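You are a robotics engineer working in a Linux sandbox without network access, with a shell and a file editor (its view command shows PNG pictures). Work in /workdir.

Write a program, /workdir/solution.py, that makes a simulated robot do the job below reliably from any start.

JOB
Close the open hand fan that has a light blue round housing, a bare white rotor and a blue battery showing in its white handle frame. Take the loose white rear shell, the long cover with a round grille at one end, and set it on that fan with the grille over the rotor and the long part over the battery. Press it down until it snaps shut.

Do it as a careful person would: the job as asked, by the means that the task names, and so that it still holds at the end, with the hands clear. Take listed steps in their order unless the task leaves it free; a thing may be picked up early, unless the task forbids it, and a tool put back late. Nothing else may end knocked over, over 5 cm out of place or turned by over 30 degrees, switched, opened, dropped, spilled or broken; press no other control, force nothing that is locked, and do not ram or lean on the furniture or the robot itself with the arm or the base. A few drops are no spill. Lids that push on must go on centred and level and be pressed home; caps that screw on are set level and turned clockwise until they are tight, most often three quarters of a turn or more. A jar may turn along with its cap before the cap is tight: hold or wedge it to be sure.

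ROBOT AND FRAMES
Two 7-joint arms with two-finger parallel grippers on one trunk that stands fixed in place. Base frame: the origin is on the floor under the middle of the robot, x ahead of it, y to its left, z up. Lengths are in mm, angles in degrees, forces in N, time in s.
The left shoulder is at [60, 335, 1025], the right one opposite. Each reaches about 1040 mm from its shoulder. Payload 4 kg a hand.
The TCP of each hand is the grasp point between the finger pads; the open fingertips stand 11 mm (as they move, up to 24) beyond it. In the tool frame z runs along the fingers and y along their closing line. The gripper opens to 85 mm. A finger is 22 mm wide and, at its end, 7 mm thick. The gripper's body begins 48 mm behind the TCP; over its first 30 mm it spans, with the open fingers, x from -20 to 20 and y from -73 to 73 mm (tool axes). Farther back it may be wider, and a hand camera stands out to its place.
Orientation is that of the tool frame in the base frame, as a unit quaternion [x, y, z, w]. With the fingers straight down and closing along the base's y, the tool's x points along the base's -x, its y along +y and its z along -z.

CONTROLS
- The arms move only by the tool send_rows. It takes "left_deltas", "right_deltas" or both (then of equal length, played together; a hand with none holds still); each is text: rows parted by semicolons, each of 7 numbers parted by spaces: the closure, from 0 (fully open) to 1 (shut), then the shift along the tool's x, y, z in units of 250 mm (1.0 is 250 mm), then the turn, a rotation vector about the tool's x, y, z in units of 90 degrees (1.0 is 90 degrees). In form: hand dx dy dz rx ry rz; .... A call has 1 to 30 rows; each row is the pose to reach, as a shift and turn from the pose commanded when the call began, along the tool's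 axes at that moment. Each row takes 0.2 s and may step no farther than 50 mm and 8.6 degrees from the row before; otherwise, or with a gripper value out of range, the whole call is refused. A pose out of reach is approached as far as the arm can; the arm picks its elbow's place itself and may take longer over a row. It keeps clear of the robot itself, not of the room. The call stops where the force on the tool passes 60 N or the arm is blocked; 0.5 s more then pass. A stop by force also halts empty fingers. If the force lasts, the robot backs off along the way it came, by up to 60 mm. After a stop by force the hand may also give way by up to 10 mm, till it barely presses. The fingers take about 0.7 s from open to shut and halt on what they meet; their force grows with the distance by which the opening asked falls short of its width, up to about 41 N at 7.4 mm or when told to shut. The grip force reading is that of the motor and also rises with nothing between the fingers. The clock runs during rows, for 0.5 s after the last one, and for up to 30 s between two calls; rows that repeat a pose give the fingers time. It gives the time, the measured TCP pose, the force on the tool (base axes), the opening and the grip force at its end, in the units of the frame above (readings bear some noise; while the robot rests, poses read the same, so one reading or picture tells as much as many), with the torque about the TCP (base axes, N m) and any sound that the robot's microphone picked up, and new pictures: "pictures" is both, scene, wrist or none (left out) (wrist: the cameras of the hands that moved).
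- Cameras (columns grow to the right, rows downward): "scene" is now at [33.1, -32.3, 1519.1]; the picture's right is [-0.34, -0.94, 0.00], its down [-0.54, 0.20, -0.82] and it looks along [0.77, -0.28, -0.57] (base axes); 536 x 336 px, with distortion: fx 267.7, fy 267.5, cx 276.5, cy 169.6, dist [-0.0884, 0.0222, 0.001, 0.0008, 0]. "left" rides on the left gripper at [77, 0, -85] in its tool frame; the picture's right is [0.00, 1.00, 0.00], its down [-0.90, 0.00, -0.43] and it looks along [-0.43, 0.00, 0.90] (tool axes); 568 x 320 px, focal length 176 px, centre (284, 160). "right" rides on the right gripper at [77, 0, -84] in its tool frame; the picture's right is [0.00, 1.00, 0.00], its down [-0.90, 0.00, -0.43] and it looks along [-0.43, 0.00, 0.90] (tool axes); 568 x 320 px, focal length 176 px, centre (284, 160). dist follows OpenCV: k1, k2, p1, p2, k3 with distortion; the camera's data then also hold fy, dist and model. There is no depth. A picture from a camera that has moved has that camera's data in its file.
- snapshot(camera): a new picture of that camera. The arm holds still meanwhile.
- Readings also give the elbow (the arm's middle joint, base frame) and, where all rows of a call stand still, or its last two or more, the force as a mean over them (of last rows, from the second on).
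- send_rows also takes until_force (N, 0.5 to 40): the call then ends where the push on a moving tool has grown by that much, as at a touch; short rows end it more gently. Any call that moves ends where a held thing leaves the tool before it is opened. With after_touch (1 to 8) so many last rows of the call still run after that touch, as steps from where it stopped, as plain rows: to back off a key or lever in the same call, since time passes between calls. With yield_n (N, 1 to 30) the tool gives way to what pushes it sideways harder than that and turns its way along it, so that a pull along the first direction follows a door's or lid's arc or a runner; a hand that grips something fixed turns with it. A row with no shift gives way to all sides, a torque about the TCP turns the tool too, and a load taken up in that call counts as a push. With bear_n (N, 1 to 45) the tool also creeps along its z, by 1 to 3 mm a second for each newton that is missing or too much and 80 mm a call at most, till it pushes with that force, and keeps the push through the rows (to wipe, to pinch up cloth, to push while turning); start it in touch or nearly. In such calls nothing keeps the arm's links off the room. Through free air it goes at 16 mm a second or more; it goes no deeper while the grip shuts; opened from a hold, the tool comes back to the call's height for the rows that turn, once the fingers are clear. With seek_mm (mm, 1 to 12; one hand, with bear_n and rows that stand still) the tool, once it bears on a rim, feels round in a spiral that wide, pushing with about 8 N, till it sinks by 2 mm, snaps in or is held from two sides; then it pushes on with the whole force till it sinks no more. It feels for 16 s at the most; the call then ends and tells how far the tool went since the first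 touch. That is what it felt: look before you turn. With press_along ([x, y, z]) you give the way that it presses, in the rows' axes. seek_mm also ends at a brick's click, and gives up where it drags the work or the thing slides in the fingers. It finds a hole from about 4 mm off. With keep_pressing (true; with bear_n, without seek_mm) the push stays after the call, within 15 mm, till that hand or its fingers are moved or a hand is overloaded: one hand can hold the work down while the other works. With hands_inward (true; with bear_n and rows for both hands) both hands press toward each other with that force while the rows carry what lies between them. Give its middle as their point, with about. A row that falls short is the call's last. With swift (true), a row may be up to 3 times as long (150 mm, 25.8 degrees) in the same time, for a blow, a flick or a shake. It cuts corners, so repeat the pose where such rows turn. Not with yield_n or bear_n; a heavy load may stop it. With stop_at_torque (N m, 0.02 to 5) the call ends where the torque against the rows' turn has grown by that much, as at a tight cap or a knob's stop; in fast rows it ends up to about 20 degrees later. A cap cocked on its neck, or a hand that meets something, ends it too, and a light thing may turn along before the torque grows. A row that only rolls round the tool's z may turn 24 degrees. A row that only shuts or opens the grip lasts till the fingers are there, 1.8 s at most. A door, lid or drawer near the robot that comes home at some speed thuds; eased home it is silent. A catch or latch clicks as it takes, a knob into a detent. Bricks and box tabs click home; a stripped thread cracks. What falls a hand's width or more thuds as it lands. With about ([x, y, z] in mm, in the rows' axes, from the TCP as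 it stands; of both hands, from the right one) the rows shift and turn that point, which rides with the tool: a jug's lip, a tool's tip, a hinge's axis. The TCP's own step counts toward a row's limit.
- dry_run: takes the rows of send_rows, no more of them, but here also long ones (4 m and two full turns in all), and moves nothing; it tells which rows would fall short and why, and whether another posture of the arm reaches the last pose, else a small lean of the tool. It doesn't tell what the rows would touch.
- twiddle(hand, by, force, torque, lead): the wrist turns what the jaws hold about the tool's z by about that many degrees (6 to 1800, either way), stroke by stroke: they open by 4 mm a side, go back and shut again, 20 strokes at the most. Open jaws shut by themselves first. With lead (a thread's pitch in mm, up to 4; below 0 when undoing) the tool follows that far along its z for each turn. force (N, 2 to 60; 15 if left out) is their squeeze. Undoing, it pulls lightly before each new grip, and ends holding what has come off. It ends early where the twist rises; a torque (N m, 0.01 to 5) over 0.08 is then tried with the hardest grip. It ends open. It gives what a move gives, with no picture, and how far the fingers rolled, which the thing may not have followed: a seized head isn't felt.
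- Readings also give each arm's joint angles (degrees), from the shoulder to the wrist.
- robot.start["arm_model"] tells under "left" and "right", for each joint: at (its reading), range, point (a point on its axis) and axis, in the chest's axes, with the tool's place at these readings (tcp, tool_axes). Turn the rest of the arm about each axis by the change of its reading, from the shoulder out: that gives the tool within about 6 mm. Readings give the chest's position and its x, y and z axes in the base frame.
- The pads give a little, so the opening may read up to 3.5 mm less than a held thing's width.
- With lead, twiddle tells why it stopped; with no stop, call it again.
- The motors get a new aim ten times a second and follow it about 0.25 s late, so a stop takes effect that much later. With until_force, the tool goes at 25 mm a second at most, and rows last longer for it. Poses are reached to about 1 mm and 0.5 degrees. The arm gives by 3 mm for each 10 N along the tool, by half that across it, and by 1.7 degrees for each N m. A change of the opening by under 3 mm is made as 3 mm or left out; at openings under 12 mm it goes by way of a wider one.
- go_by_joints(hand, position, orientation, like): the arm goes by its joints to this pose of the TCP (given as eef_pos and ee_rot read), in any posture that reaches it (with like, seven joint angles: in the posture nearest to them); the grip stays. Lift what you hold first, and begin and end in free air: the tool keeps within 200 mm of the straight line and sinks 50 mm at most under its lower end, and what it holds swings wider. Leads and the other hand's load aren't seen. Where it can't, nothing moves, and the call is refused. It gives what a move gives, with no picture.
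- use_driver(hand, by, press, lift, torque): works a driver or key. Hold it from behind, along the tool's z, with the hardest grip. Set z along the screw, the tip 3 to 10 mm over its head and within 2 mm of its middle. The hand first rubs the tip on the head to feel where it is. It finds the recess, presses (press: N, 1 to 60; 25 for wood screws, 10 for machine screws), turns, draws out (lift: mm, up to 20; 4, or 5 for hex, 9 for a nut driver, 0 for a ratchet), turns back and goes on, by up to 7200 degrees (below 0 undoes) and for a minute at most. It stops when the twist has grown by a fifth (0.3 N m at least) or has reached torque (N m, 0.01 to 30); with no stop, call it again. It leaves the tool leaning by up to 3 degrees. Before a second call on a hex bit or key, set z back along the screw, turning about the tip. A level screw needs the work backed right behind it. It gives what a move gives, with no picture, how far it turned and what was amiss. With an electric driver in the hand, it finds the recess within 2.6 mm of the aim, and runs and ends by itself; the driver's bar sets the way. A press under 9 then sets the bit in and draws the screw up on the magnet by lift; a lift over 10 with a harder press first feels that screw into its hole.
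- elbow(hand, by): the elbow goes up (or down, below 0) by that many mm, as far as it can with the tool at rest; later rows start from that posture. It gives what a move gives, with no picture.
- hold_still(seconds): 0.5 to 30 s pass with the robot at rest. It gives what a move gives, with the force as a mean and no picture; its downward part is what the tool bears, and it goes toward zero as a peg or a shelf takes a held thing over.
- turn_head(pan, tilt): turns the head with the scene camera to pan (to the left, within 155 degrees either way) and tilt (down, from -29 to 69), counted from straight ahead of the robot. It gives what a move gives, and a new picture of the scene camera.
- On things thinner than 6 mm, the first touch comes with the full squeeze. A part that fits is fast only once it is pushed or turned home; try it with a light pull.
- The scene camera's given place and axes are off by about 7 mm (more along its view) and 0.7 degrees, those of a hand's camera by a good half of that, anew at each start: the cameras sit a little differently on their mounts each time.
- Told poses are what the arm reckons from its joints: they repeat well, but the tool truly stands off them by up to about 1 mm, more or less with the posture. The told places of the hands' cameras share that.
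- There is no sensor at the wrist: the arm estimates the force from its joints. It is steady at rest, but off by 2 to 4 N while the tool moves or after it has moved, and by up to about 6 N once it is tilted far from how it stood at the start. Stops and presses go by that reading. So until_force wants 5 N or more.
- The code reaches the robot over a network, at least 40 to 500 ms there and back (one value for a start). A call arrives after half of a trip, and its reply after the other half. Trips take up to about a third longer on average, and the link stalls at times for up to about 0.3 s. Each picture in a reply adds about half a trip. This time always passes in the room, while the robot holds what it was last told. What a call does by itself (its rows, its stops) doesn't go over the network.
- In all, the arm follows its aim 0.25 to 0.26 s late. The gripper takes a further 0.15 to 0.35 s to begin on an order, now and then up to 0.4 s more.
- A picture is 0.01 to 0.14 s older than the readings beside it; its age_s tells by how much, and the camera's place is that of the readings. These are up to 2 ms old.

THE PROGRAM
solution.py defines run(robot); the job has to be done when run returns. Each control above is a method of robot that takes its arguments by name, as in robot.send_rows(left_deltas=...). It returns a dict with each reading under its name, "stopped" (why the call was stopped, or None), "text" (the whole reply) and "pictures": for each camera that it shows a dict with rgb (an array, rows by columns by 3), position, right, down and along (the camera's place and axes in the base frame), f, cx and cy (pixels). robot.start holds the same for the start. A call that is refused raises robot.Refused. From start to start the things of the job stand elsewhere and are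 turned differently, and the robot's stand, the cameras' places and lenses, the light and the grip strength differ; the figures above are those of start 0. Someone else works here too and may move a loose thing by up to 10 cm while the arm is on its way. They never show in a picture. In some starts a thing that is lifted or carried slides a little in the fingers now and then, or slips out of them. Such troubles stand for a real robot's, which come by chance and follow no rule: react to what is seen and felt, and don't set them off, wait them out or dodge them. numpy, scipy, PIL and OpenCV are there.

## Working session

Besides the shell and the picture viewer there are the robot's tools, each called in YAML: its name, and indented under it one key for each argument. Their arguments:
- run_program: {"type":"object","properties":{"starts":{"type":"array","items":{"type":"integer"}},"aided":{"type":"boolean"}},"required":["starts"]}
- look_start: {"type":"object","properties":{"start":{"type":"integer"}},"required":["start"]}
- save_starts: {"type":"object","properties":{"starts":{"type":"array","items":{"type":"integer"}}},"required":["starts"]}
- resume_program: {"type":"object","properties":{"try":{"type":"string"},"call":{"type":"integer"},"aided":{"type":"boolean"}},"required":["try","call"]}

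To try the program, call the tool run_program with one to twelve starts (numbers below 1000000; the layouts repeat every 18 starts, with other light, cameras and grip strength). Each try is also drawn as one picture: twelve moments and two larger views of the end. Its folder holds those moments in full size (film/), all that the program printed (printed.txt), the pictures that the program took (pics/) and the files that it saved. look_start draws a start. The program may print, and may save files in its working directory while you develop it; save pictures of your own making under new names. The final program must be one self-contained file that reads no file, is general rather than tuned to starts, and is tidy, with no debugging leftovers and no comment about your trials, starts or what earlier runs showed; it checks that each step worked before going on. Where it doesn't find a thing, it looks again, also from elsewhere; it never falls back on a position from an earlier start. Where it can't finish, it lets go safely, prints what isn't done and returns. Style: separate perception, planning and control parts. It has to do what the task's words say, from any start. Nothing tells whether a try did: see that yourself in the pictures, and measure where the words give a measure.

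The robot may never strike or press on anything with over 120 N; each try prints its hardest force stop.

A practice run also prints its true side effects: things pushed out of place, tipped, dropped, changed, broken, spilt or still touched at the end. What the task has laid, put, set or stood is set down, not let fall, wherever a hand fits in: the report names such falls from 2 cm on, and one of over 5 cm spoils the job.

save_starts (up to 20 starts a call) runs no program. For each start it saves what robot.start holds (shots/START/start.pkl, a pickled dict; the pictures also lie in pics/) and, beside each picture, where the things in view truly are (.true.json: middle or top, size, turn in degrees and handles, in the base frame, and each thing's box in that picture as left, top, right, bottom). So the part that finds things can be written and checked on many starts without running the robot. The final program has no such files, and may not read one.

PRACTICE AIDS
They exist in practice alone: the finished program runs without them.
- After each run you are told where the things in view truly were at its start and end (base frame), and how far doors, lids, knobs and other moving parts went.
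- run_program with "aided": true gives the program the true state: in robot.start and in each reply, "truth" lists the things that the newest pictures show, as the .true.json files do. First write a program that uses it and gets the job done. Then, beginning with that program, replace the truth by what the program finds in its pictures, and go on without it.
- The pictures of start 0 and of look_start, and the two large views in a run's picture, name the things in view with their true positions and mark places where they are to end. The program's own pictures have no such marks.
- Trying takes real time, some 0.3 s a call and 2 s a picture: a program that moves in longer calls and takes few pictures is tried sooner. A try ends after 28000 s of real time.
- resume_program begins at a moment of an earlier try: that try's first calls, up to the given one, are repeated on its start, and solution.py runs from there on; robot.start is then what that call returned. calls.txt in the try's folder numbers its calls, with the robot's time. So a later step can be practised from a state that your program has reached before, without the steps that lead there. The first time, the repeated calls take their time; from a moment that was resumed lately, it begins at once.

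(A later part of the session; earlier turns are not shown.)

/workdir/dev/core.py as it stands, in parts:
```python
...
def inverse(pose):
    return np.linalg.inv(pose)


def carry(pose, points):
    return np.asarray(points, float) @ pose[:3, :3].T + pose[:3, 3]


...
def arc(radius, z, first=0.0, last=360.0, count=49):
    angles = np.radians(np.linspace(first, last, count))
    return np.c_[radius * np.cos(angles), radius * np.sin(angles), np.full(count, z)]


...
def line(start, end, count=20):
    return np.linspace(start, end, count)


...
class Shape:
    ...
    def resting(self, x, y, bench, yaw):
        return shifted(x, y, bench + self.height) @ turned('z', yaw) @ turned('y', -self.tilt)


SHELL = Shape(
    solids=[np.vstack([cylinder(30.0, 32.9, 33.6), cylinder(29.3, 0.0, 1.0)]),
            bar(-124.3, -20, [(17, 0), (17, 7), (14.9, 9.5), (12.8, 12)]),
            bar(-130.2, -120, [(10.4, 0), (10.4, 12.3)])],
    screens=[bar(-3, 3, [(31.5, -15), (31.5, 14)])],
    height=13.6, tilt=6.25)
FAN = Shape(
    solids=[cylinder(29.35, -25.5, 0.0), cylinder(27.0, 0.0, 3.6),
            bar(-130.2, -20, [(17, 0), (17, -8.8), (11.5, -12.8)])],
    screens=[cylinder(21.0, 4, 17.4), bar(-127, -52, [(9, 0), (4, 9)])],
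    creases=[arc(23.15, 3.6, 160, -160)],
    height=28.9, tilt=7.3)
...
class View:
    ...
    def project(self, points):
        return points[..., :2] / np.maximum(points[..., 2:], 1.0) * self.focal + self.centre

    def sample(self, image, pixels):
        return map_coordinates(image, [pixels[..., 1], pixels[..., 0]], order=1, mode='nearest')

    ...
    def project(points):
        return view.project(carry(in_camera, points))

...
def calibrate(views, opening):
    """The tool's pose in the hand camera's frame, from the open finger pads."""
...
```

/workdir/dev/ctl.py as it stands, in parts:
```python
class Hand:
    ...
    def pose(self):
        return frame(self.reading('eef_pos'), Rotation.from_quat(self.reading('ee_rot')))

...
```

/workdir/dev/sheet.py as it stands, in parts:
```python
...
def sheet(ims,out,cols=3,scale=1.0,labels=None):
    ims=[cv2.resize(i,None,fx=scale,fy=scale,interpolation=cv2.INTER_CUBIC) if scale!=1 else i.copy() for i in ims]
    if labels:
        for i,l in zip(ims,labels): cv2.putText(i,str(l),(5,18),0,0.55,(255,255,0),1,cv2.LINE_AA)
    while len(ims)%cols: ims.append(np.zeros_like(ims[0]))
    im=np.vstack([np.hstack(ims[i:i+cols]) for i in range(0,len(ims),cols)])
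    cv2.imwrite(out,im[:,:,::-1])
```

```bash
cd /workdir && cat dev/ctl.py && cat dev/exp5.py dev/exp9.py dev/exp10.py dev/exp11.py
```

```text
class Hand:
    def __init__(self, robot, side):
        self.robot, self.side = robot, side
        self.reply = robot.start
        self.closure = 0.0
        self.in_camera = None

    def reading(self, name):
        return self.reply[f'{self.side}_{name}']

    @property
    def pose(self):
        return frame(self.reading('eef_pos'), Rotation.from_quat(self.reading('ee_rot')))

    def send(self, twists, **options):
        rows = '; '.join(' '.join(f'{value:.6f}' for value in
                                  (self.closure, *(twist[:3] / 250), *(twist[3:] / 90)))
                         for twist in twists)
        self.reply = self.robot.send_rows(**{f'{self.side}_deltas': rows}, **options)
        return self.reply

    def move(self, goal, step=30.0, swing=6.0, rest=1, **options):
        while True:
            twist = to_twist(inverse(self.pose) @ goal)
            count = int(np.ceil(max(np.linalg.norm(twist[:3]) / step, np.linalg.norm(twist[3:]) / swing, 1)))
            rows = [twist * k / count for k in range(1, count + 1)] + [twist] * rest
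            if len(rows) <= 30:
                return self.send(rows, **options)
            self.send(rows[:28])

    def look(self):
        reply = self.robot.snapshot(camera=self.side)
        return View(reply['pictures'][self.side], self.pose)

    def to_camera(self, view):
        return self.in_camera @ inverse(view.tool)


DOWN = frame(turn=Rotation.from_quat([0, 1, 0, 0]))


def grip_pose(lean, x=-47.0, z=0.0):
    """The tool in the shell's frame; the lowest corner of the fingertips lies at height z."""
    return shifted(x, 0, z + 11 * np.sin(np.radians(lean))) @ turned('y', -lean) @ DOWN @ shifted(z=-23.2)


def finger_boxes(opening):
    return [np.array([(x, s * y, z) for x in (-11.5, 11.5) for y, z in ((opening / 2, 24), (opening / 2 + 8, 24), (opening / 2, -30), (opening / 2 + 25, -30))], float) for s in (1, -1)]


def cyl_grip(azimuth, lean, z=6.0):
    return shifted(0, 0, z) @ turned('z', azimuth) @ turned('y', -lean) @ DOWN @ shifted(z=-19.3)


import pickle
np.set_printoptions(precision=2,suppress=True,linewidth=200)
def pr(tag,f):
    print(tag,f.pose[:3,3],Rotation.from_matrix(f.pose[:3,:3]).as_euler('ZYX',degrees=True),round(f.support,2),f.count,f.sigma)
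def show(tag,h):
    r=h.reply
    print(tag,r['t'],h.reading('eef_pos'),h.reading('contact_force'),h.reading('moment'),h.reading('opening'),h.reading('grip_force'),r['stopped'],[ (k,r[k]) for k in r if 'sound' in k or 'heard' in k])

def cam_at(position, target, drop=0.0):
    """Tool pose, camera at position, the target drop degrees above the picture's middle (unflipped)."""
    d=np.array(target,float)-position
    az=np.degrees(np.arctan2(d[1],d[0])); fromvert=np.degrees(np.arctan2(np.hypot(d[0],d[1]),-d[2]))
    lean=fromvert-25.5+drop
    return frame(position)@turned('z',az)@turned('y',-lean)@DOWN@shifted(-77,0,85)

def run(robot):
    th={t['name']:t for t in robot.start['truth']}
    c=th['rear shell']['centre']; shell=SHELL.resting(c[0]+50.5,c[1],760,0)
    c=th['handle frame']['centre']; fan=FAN.resting(c[0]+50.5,c[1]+2,760,2)
    H=Hand(robot,'right'); O=Hand(robot,'left')
    log=[]
    def look(tag,h=H):
        r=robot.snapshot(camera=h.side); log.append((tag,h.side,r['pictures'][h.side],h.pose,h.reading('opening'))); return View(r['pictures'][h.side],h.pose)
    o0=look('ostart',O)
    O.move(frame([500,400,1050])@DOWN); o1=look('ostart',O)
    G=cyl_grip(30,30,8)
    v0=look('start')
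    H.move(shifted(z=110)@fan@G); f1=look('fan high')
    H.move(shifted(z=40)@fan@G); f2=look('fan low')
    H.move(shifted(z=110)@fan@G)
    H.move(shifted(z=110)@shell@G); v1=look('high'); show('high',H); print(H.reading('joint angles'))
    H.move(shifted(z=45)@shell@G); v2=look('low')
    f=calibrate([v0,f1,f2,v1,v2],H.reading('opening')); H.in_camera=f.pose; pr('cal',f)
    f=calibrate([o0,o1],O.reading('opening')); O.in_camera=f.pose; pr('cal',f)
    for vs in ([f1],[f2],[f1,f2]):
        f=fit_shape(FAN,fan,[(v,H.to_camera(v),covered(finger_boxes(85),v,H.in_camera)) for v in vs],(20,20,20,.3,.3,10)); pr('fan',f)
    fan=f.pose
    for vs in ([v1],[v2],[v1,v2]):
        f=fit_shape(SHELL,shell,[(v,H.to_camera(v),covered(finger_boxes(85),v,H.in_camera)) for v in vs],(20,20,20,.3,.3,10)); pr('shell',f)
    shell=f.pose
    H.move(shell@G,step=8,rest=2); show('at grasp',H); print(to_twist(inverse(shell@G)@H.pose))
    v=look('at grasp')
    f=fit_shape(SHELL,shell,[(v,H.to_camera(v),covered(finger_boxes(85),v,H.in_camera)) for v in (v1,v2,v)],(20,20,20,.3,.3,10)); pr('shell',f); shell=f.pose
    held=inverse(H.pose)@shell
    for w in (62,55):
        H.closure=1-w/85; H.send([np.zeros(6)]*3); show(f'closed {w}',H); look(f'closed {w}')
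    def inhand(tag,held):
        v=look(tag); f=fit_shape(SHELL,held,[(v,H.in_camera,covered(finger_boxes(58),v,H.in_camera))],(1,1,1,2,2,2)); print(tag,to_twist(inverse(held)@f.pose),round(f.support,2),f.count,f.sigma)
        return v,f.pose
    inhand('closed',held)
    H.move(shifted(z=60)@shell@G,step=12); show('lifted',H)
    inhand('lifted',held)
    H.move(fan@shifted(0,0,50)@inverse(held),step=20); inhand('hover',held); show('hover',H)
    P=cam_at(carry(fan,[-130,170,45]),carry(fan,[-45,0,5]),22)
    O.move(shifted(z=80)@P); O.move(P,step=15); show('obs',O); print(to_twist(inverse(P)@O.pose),O.reading('joint angles')); look('obs',O)
    for z in (35,25):
        H.move(fan@shifted(0,0,z)@inverse(held),step=6); print(to_twist(inverse(fan)@H.pose@held)); show('over',H)
        inhand('over',held); look('obs',O)
    pickle.dump((log,fan,held,H.in_camera,O.in_camera),open('log.pkl','wb'))
TRIALS=[(0,1.2,0),(0,-1.2,0),(-1.2,0,0),(0,0,.7),(0,0,-.7),(0,2,0),(0,-1.8,0),(0,0,1.),(0,0,-1.),(0,0,0)]
def run(robot):
    log0,fan,held,hc,oc=pickle.load(open('/workdir/runs/008_start2/log.pkl','rb'))
    H=Hand(robot,'right'); O=Hand(robot,'left'); H.in_camera=hc; O.in_camera=oc
    H.closure=1.0
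    H.reply=O.reply=robot.hold_still(seconds=0.5)
    O.move(shifted(-40,60,15)@O.pose)
    log=[]
    def look(tag,h=H):
        r=robot.snapshot(camera=h.side); log.append((tag,h.side,r['pictures'][h.side],h.pose,h.reading('opening'))); return View(r['pictures'][h.side],h.pose)
    def st(): return f"{to_twist(inverse(fan)@H.pose@held)[:3]} F{H.reading('contact_force')[2]:.1f} {H.reply['stopped'] or ''} {H.reply.get('heard','')}"
    for dx,dy,dyaw in TRIALS:
        vs=[]
        for z in (42,30):
            H.move(fan@shifted(0,0,z)@inverse(held),step=10); vs.append(look('hover'))
        f=fit_shape(SHELL,held,[(vs[0],hc,covered(finger_boxes(58),vs[0],hc))],(.5,.5,.5,1,1,1),(3,2,2)); d1=to_twist(inverse(held)@f.pose); held=f.pose
        sg=[(v,H.to_camera(v),covered(finger_boxes(58),v,hc)+covered(SHELL.solids,v,hc@held)) for v in vs]
        f=max([fit_shape(FAN,fan@shifted(-30)@turned('z',a)@shifted(30),sg,(3,3,.2,.1,.1,3),(5,3,2,2),prior=fan) for a in (0,-5,5)],key=lambda f:f.support)
        print('   held',d1,'fan moved',to_twist(inverse(fan)@f.pose)[[0,1,5]],round(f.support,2),f.count); fan=f.pose
        aim=fan@shifted(dx,dy)@turned('z',dyaw)
        def tip(y,z,r): return shifted(0,29.6+y,z)@turned('x',-r)@shifted(0,-29.6,13.2)
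        def between(keys,counts):
            return [a+(b-a)*k/n for a,b,n in zip(np.array(keys[:-1],float),np.array(keys[1:],float),counts) for k in range(1,n+1)]
        H.move(aim@tip(2,5,4)@inverse(held),step=6,rest=2); cmd=H.pose
        def play(offs,**kw):
            nonlocal cmd
            poses=[aim@o@inverse(held) for o in offs]
            H.send([to_twist(inverse(cmd)@p) for p in poses],**kw); cmd=poses[-1]
        play([tip(*k) for k in between([(2,5,4),(2,-2,4),(2,-2,4),(-1.2,-2,4),(-1.2,-2,4),(-1.8,-2.3,-.5),(-1.8,-4.5,0),(0,-5.5,0),(0,-5.5,0)],(4,1,5,1,8,3,3,1))])
        a=st(); look('obs',O); b=''
        if H.reading('contact_force')[2]<2.5:
            n=24; play([shifted(0,0,7.7-3.7*k/n)@turned('z',1.3*np.sin(k*np.pi/6)) for k in range(n)]+[shifted(0,0,4)]*2)
            a+=' | '+st(); look('obs',O)
            n=10; play([shifted(0,0,4-9*k/n) for k in range(n)]+[shifted(0,0,-5)]*2)
            b=st()
        look('obs',O)
        print((dx,dy,dyaw),a,'|',b)
        play([shifted(0,0,z) for z in (2,6,10,14,18,22,22)])
    pickle.dump((log,fan,held,H.in_camera,O.in_camera),open('log.pkl','wb'))

def run(robot):
    log0,fan,held,hc,oc=pickle.load(open('/workdir/runs/008_start2/log.pkl','rb'))
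    H=Hand(robot,'right'); O=Hand(robot,'left'); H.in_camera=hc; O.in_camera=oc
    H.closure=1.0
    H.reply=O.reply=robot.hold_still(seconds=0.5)
    log=[]
    def look(tag,h=H):
        r=robot.snapshot(camera=h.side); log.append((tag,h.side,r['pictures'][h.side],h.pose,h.reading('opening'))); return View(r['pictures'][h.side],h.pose)
    def st(tag): print(tag,H.reading('eef_pos'),H.reading('contact_force'),H.reading('opening'),H.reply['stopped'] or '',H.reply.get('heard',''))
    print(to_twist(inverse(fan)@H.pose@held)); st('start'); look('start',O)
    H.send([np.r_[inverse(H.pose)[:3,:3]@fan[:3,2]*7,0,0,0]]*3); st('eased')
    H.closure=1-75/85; H.send([np.zeros(6)]*2); st('open'); look('open',O)
    H.move(shifted(z=45)@H.pose,step=10); v1=look('up'); look('up',O)
    def top(x,z,lean,ext): return fan@shifted(x,0,z)@turned('y',-lean)@DOWN@shifted(z=-ext)
    H.closure=1-60/85
    H.move(top(-90,60,20,23.2)); v2=look('above'); st('above'); print(H.reading('joint angles'))
    sg=[(v,H.to_camera(v),covered(finger_boxes(o),v,hc)) for v,o in ((v1,75),(v2,60))]
    f=fit_shape(SHELL,fan@shifted(z=2),sg,(3,3,3,2,2,2),(5,3,2,2)); print('shell',to_twist(inverse(fan)@f.pose),f.support)
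    H.move(top(-90,-6,20,23.2),step=8); st('down'); look('down',O)
    H.closure=1-30/85; H.send([np.zeros(6)]*3); st('pinch'); look('pinch',O)
    H.closure=1-55/85; H.send([np.zeros(6)]*2); st('open'); look('open',O)
    H.move(top(-90,35,20,23.2),step=10); look('clear',O)
    H.closure=1.0
    H.move(top(-48,28,20,24),step=10,rest=3); st('above'); look('above',O)
    d=inverse(H.pose)[:3,:3]@[0,0,-1.]
    H.send([np.r_[d*2*k,0,0,0] for k in range(1,15)],until_force=5); st('touch'); look('touch',O)
    for f in (12,18,22,26,30,35):
        H.send([np.zeros(6)]*8,bear_n=f,press_along=list(d)); st(f); look(str(f),O)
        if 'heard' in H.reply['text']: print(H.reply['text'][-300:]); print([k for k in H.reply if 'hear' in k]); break
    H.move(shifted(z=60)@H.pose,step=10); look('end',O); look('end')
    pickle.dump((log,fan,held,H.in_camera,O.in_camera),open('log.pkl','wb'))

def run(robot):
    H=Hand(robot,'right'); O=Hand(robot,'left')
    log=[]
    def look(tag,h=H):
        r=robot.snapshot(camera=h.side); log.append((tag,h.side,r['pictures'][h.side],h.pose,h.reading('opening')))
    for h in (H,O): log.append(('start',h.side,robot.start['pictures'][h.side],h.pose,h.reading('opening')))
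    for h,y in ((H,-140),(O,140)):
        P=shifted(670,y,1020)@turned('y',-12)@DOWN
        h.move(P); print(to_twist(inverse(P)@h.pose),h.reading('joint angles'))
    look('survey',H); look('survey',O)
    P=shifted(670,480,1020)@turned('z',10)@turned('y',-12)@DOWN
    O.move(P); look('survey2',O)
    P=shifted(640,200,1020)@turned('z',35)@turned('y',-25)@DOWN
    H.move(P); look('survey2',H); print(to_twist(inverse(P)@H.pose),H.reading('joint angles'))
    pickle.dump((log,robot.start['truth']),open('log.pkl','wb'))
```

```bash
cd /workdir && cat dev/dbg.py dev/sheet.py dev/t5.py dev/kin.py; ls shots/0 shots/0/pics; python3 -c "
import pickle
log,truth=pickle.load(open('runs/018_start18/log.pkl','rb'))
for t in truth: print(t)
"; nproc
```

```text
import sys; sys.path.insert(0,'/workdir/dev')
import pickle, numpy as np, cv2
from sheet import sheet
np.set_printoptions(precision=2,suppress=True,linewidth=200)
def draw(M,view,items,scale=3,gamma=0.8):
    im=cv2.resize((255*(view.rgb/255.)**gamma).astype(np.uint8),None,fx=scale,fy=scale,interpolation=cv2.INTER_CUBIC)
    for shape,inc,hid in items:
        P,n,o=M.visible_edges(shape,view,inc,hid); uv=view.project(M.carry(inc,P))
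        off,ok=M.find_edges(view,uv,n,o,2)
        for u,k,f in zip(uv,ok,off):
            cv2.circle(im,tuple(np.round(((u+.5)*scale-.5)*8).astype(int)),9,(255,255,0) if k and abs(f-.2)<.7 else (255,0,0),-1,cv2.LINE_AA,3)
    return im
import sys,pickle,cv2,numpy as np
def sheet(ims,out,cols=3,scale=1.0,labels=None):
    ims=[cv2.resize(i,None,fx=scale,fy=scale,interpolation=cv2.INTER_CUBIC) if scale!=1 else i.copy() for i in ims]
    if labels:
        for i,l in zip(ims,labels): cv2.putText(i,str(l),(5,18),0,0.55,(255,255,0),1,cv2.LINE_AA)
    while len(ims)%cols: ims.append(np.zeros_like(ims[0]))
    im=np.vstack([np.hstack(ims[i:i+cols]) for i in range(0,len(ims),cols)])
    cv2.imwrite(out,im[:,:,::-1])
import pickle,numpy as np,sys
from sheet import sheet
ims=[];lab=[]
for s in (18,21,23,30):
    log=pickle.load(open(f'../runs/018_start{s}/log.pkl','rb'))[0]
    for i in (2,3,4): ims.append(log[i][2]['rgb']); lab.append(f'{s} {log[i][0]} {log[i][1]}')
sheet(ims,'a.png',3,1.0,lab)
import numpy as np
from scipy.spatial.transform import Rotation as Rot
from scipy.optimize import least_squares
class Kin:
    def __init__(s,start,hand):
        m=start['arm_model'][hand]
        s.at=np.array(m['at']); s.rng=np.array(m['range']); s.pt=np.array(m['point']); s.ax=np.array(m['axis'])
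        s.ax/=np.linalg.norm(s.ax,axis=1)[:,None]
        s.tcp=np.array(m['tcp']); s.Rt=np.array(m['tool_axes']).T
        s.c=np.array(start['chest position']); s.C=np.array(start['chest axes']).T
    def fk(s,q,all=False):
        R=np.eye(3); t=np.zeros(3); pts=[]
        for i in range(7):
            pts.append(s.c+s.C@(R@s.pt[i]+t))
            Ri=Rot.from_rotvec(s.ax[i]*(q[i]-s.at[i]),degrees=True).as_matrix()
            t=t+R@(s.pt[i]-Ri@s.pt[i]); R=R@Ri
        p=s.c+s.C@(R@s.tcp+t); M=s.C@R@s.Rt
        return (p,M,pts) if all else (p,M)
    def ik(s,p,R,q0=None):
        q0=s.at if q0 is None else q0
        Rm=R.as_matrix()
        def f(q):
            a,M=s.fk(q)
            return np.r_[a-p,Rot.from_matrix(M.T@Rm).as_rotvec(degrees=True)*3,(q-q0)*0.003]
        r=least_squares(f,np.clip(q0,s.rng[:,0]+1,s.rng[:,1]-1),bounds=(s.rng[:,0],s.rng[:,1]))
        return r.x,np.linalg.norm(r.fun[:6])
shots/0:
pics
start.pkl

shots/0/pics:
000_left.json
000_left.png
000_left.true.json
000_right.json
000_right.png
000_right.true.json
000_scene.json
000_scene.png
000_scene.true.json
{'name': 'handle frame', 'centre': [786.0, -122.0, 781.0], 'size': [54.0, 157.0, 21.0], 'yaw': -88.0, 'tilt': 7, 'foot_top_z': [760.0, 801.0]}
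{'name': 'rear shell', 'centre': [733.0, 70.0, 779.0], 'size': [62.0, 160.0, 48.0], 'yaw': -90.0, 'tilt': 6, 'foot_top_z': [746.0, 811.0]}
{'name': 'battery cell', 'centre': [751.0, -123.0, 777.0], 'size': [18.0, 65.0, 18.0], 'yaw': -88.0, 'tilt': 7, 'foot_top_z': [764.0, 790.0]}
{'name': 'driver lever', 'centre': [831.0, 253.0, 802.0], 'handles': [[848.0, 259.0, 805.0]], 'moves': 'turns', 'axis': [-0.32, 0.95, 0.0], 'pivot': [804.0, 244.0, 798.0], 'now': -0.0, 'shut_open': [0.0, 7.0]}
{'name': 'packed fan box', 'centre': [813.0, -305.0, 799.0], 'size': [78.0, 205.0, 78.0], 'yaw': -90.0, 'tilt': 0, 'foot_top_z': [760.0, 838.0]}
{'name': 'electric screwdriver', 'centre': [822.0, 250.0, 778.0], 'size': [36.0, 36.0, 203.0], 'yaw': -71.0, 'tilt': 90, 'foot_top_z': [760.0, 796.0]}
{'name': 'box lid', 'centre': [813.0, -461.0, 881.0], 'moves': 'turns', 'axis': [1.0, 0.0, 0.0], 'pivot': [813.0, -454.0, 837.0], 'now': 100.0, 'shut_open': [0.0, 170.0]}
{'name': 'fan rotor', 'centre': [836.0, -120.0, 796.0], 'moves': 'turns', 'axis': [-0.13, 0.0, 0.99], 'pivot': [836.0, -120.0, 793.0], 'now': 0.0, 'shut_open': [0.0, 360.0]}
{'name': 'empty fan box', 'centre': [813.0, -415.0, 799.0], 'size': [78.0, 205.0, 78.0], 'yaw': -90.0, 'tilt': 0, 'foot_top_z': [760.0, 838.0]}
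2
```

View /workdir/start0/pics/000_scene.png

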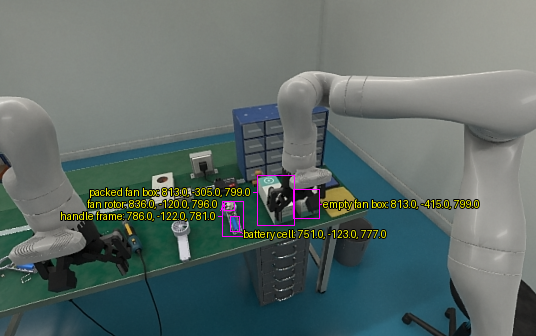

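```bash
cd /workdir/dev && cat > t6.py <<'E'
import pickle,numpy as np,sys
from sheet import sheet
ims=[];lab=[]
for s in (18,21,23,24,29,30):
    log=pickle.load(open(f'../runs/018_start{s}/log.pkl','rb'))[0]
    for i in (2,3,4): ims.append(log[i][2]['rgb']); lab.append(f'{s} {log[i][0]} {log[i][1]}')
sheet(ims,'a.png',3,1.0,lab)
E
python3 t6.py
```

```text
(no output)
```

View /workdir/dev/a.png

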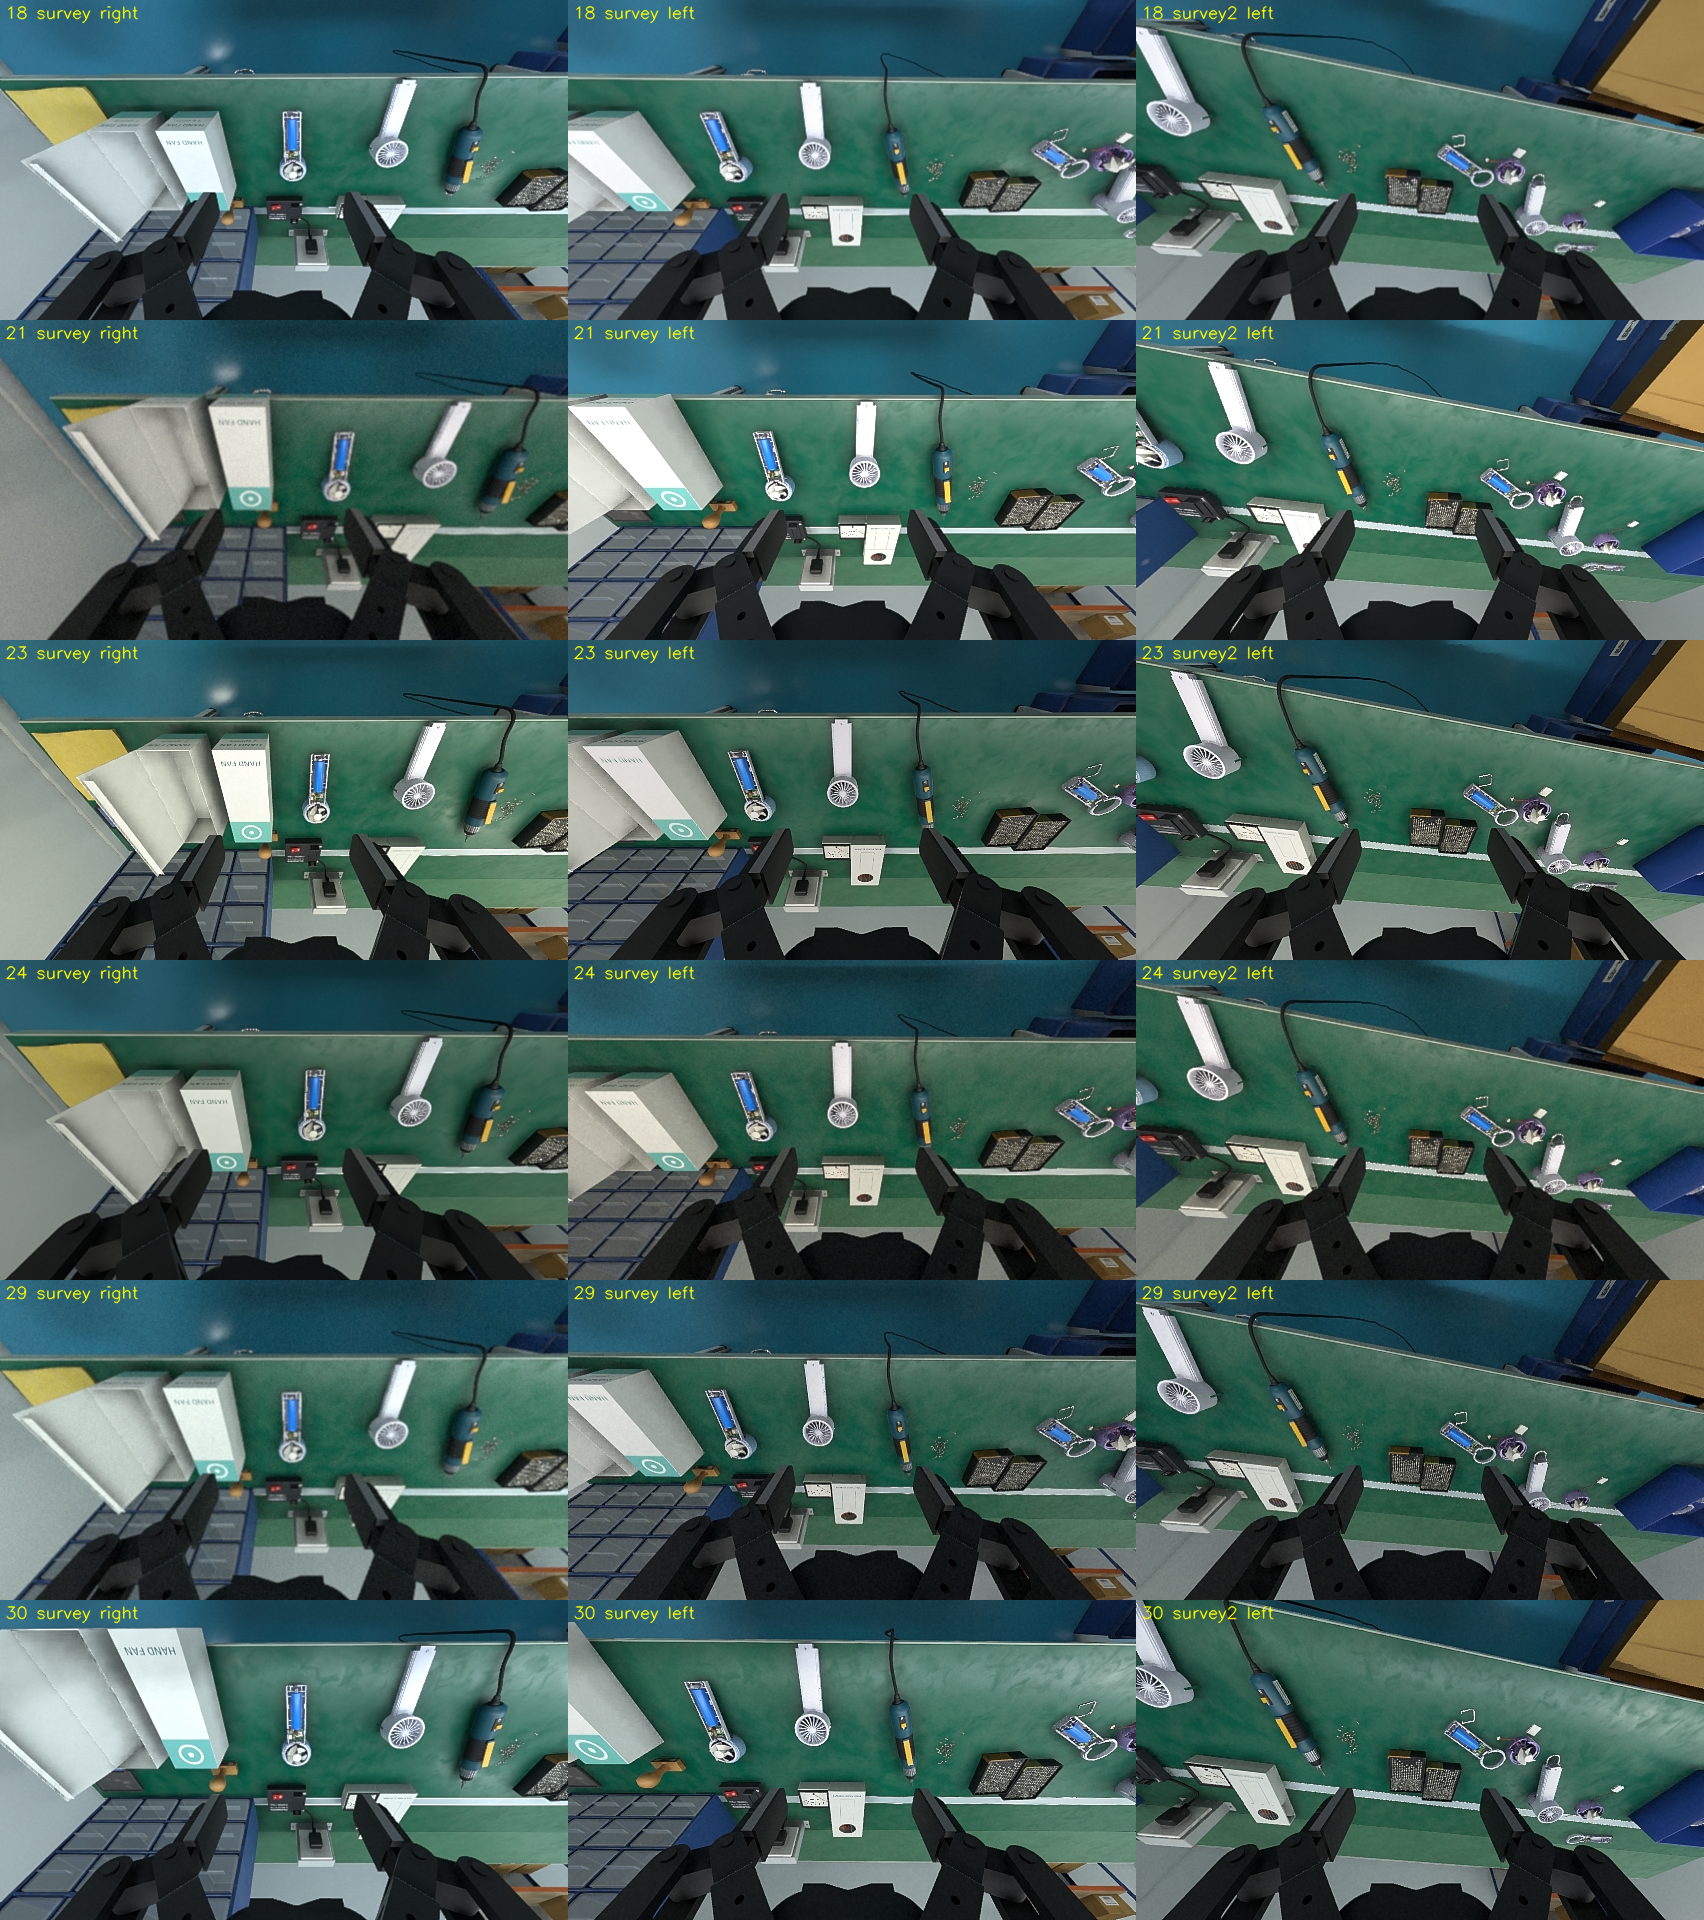

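```bash
cd /workdir/dev && cat > t7.py <<'E'
from dbg import *
import core as M
from core import *
for s in (18,21,23,24,29,30):
    log,truth=pickle.load(open(f'../runs/018_start{s}/log.pkl','rb'))
    th={t['name']:t for t in truth}
    c=th['rear shell']['centre']; shell=SHELL.resting(c[0]+50.5,c[1],760,0)
    c=th['handle frame']['centre']; fan=FAN.resting(c[0]+50.5,c[1]+2,760,2)
    for a,b in ((0,2),(1,3)):
        v0=View(log[a][2],log[a][3]); v=View(log[b][2],log[b][3])
        cal=calibrate([v0,v],85.2); T=cal.pose@inverse(v.tool)
        def col(pose,pts):
            px=v.project(carry(T@pose,pts)); return np.median(np.c_[[v.sample(v.rgb[...,k],px) for k in range(3)]].T,axis=0).round().astype(int)
        print(s,log[b][1],round(cal.support,2),'bat',col(fan,line((-110,0,5),(-62,0,5))),'wall',col(fan,arc(29.3,-10,50,130)),'rotor',col(fan,arc(12,14)),'hand',col(shell,line((-120,0,12),(-40,0,12))),'grille',col(shell,arc(20,33)),'bench',col(shell,arc(70,0,60,120)),'floor',col(shell,line((-200,-100,0),(-200,100,0))))
E
python3 t7.py; cat ../runs/017_start2/printed.txt | tail -20; ls ../runs/017_start2
```

```text
18 right 0.95 bat [ 47 148 255] wall [173 199 223] rotor [173 183 187] hand [252 255 255] grille [145 156 173] bench [ 54 114  97] floor [25 71 92]
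18 left 0.93 bat [ 74 158 255] wall [ 84 116 140] rotor [191 194 190] hand [250 252 254] grille [153 158 173] bench [ 32 105  84] floor [27 80 99]
21 right 0.99 bat [ 42 128 225] wall [164 171 173] rotor [172 169 159] hand [233 231 233] grille [139 140 146] bench [51 94 77] floor [22 65 79]
21 left 0.98 bat [ 65 173 255] wall [ 84 115 134] rotor [214 210 202] hand [255 255 255] grille [164 163 174] bench [ 38 114  89] floor [ 31  90 108]
23 right 0.99 bat [ 57 149 245] wall [182 197 206] rotor [193 193 176] hand [254 254 253] grille [144 150 151] bench [ 85 125 100] floor [22 65 75]
23 left 0.99 bat [ 63 138 221] wall [ 78 104 118] rotor [170 167 162] hand [218 215 218] grille [133 133 139] bench [28 89 66] floor [20 59 69]
24 right 0.94 bat [ 51 128 221] wall [63 97 95] rotor [149 150 138] hand [222 227 230] grille [132 134 138] bench [52 95 75] floor [17 55 64]
24 left 0.95 bat [ 60 136 228] wall [67 92 98] rotor [173 167 157] hand [236 233 232] grille [135 130 134] bench [30 88 65] floor [22 63 74]
29 right 0.95 bat [ 42 135 243] wall [148 176 185] rotor [179 187 178] hand [244 252 254] grille [136 145 156] bench [ 50 105  87] floor [24 65 81]
29 left 0.96 bat [ 54 133 224] wall [ 81 109 129] rotor [166 167 159] hand [216 218 222] grille [116 119 128] bench [25 85 66] floor [20 61 74]
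30 right 0.99 bat [ 63 154 255] wall [174 196 216] rotor [175 185 182] hand [246 254 255] grille [133 143 160] bench [ 61 115 100] floor [23 63 77]
30 left 0.9 bat [ 91 160 246] wall [ 92 126 148] rotor [179 183 179] hand [235 239 245] grille [139 145 157] bench [34 98 79] floor [22 61 72]
shell [ 0.41  1.78  3.06  1.14 -2.16  0.65] 0.3958333333333333
down [737.7, -72.4, 792.0] [-1.2, -1.5, 0.2] 60.4  
pinch [737.6, -72.6, 792.5] [-0.4, -2.6, 0.2] 34.0  
open [737.6, -72.5, 792.5] [-0.6, -1.9, 0.3] 55.2  
above [773.7, -73.2, 832.4] [-0.1, -0.5, 1.6] 0.0  
touch [774.8, -72.5, 822.2] [0.1, -1.4, -0.1] 0.0 stopped in row 9 (right hand): the force on the tool changed by as much as was asked; the commanded pose now lies on the row's line, as far along as the tool got 
12 [775.7, -71.8, 821.4] [-2.6, -2.5, 11.5] 0.0  
18 [778.0, -71.1, 820.2] [-2.6, -1.4, 17.7] 0.0  
22 [778.9, -70.5, 820.1] [-2.9, -2.3, 21.3] 0.0  
26 [779.4, -70.1, 819.9] [-2.8, -2.5, 26.4] 0.0  
30 [780.5, -69.6, 819.9] [-3.7, -2.9, 30.6] 0.0  
35 [781.5, -69.7, 819.3] [-3.3, -3.0, 34.0] 0.0  snap
ngles: [14.0, 59.6, -22.3, 63.8, 49.0, 38.1, 126.8]
right_elbow: [412.1, -248.1, 1240.0]
right joints allow a turn about the tool's z of: [360.0, -50.0]
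chest position: [-0.9, -0.1, 1024.9]
chest axes: [[1.0, 0.0, 0.0009], [0.0, 1.0, 0.0], [-0.0009, 0.0, 1.0]]
head pan, tilt: [8.3, 51.1]
heard: snap
['heard']
calls.txt
film
film.png
log.pkl
pics
printed.txt
solution.py
```

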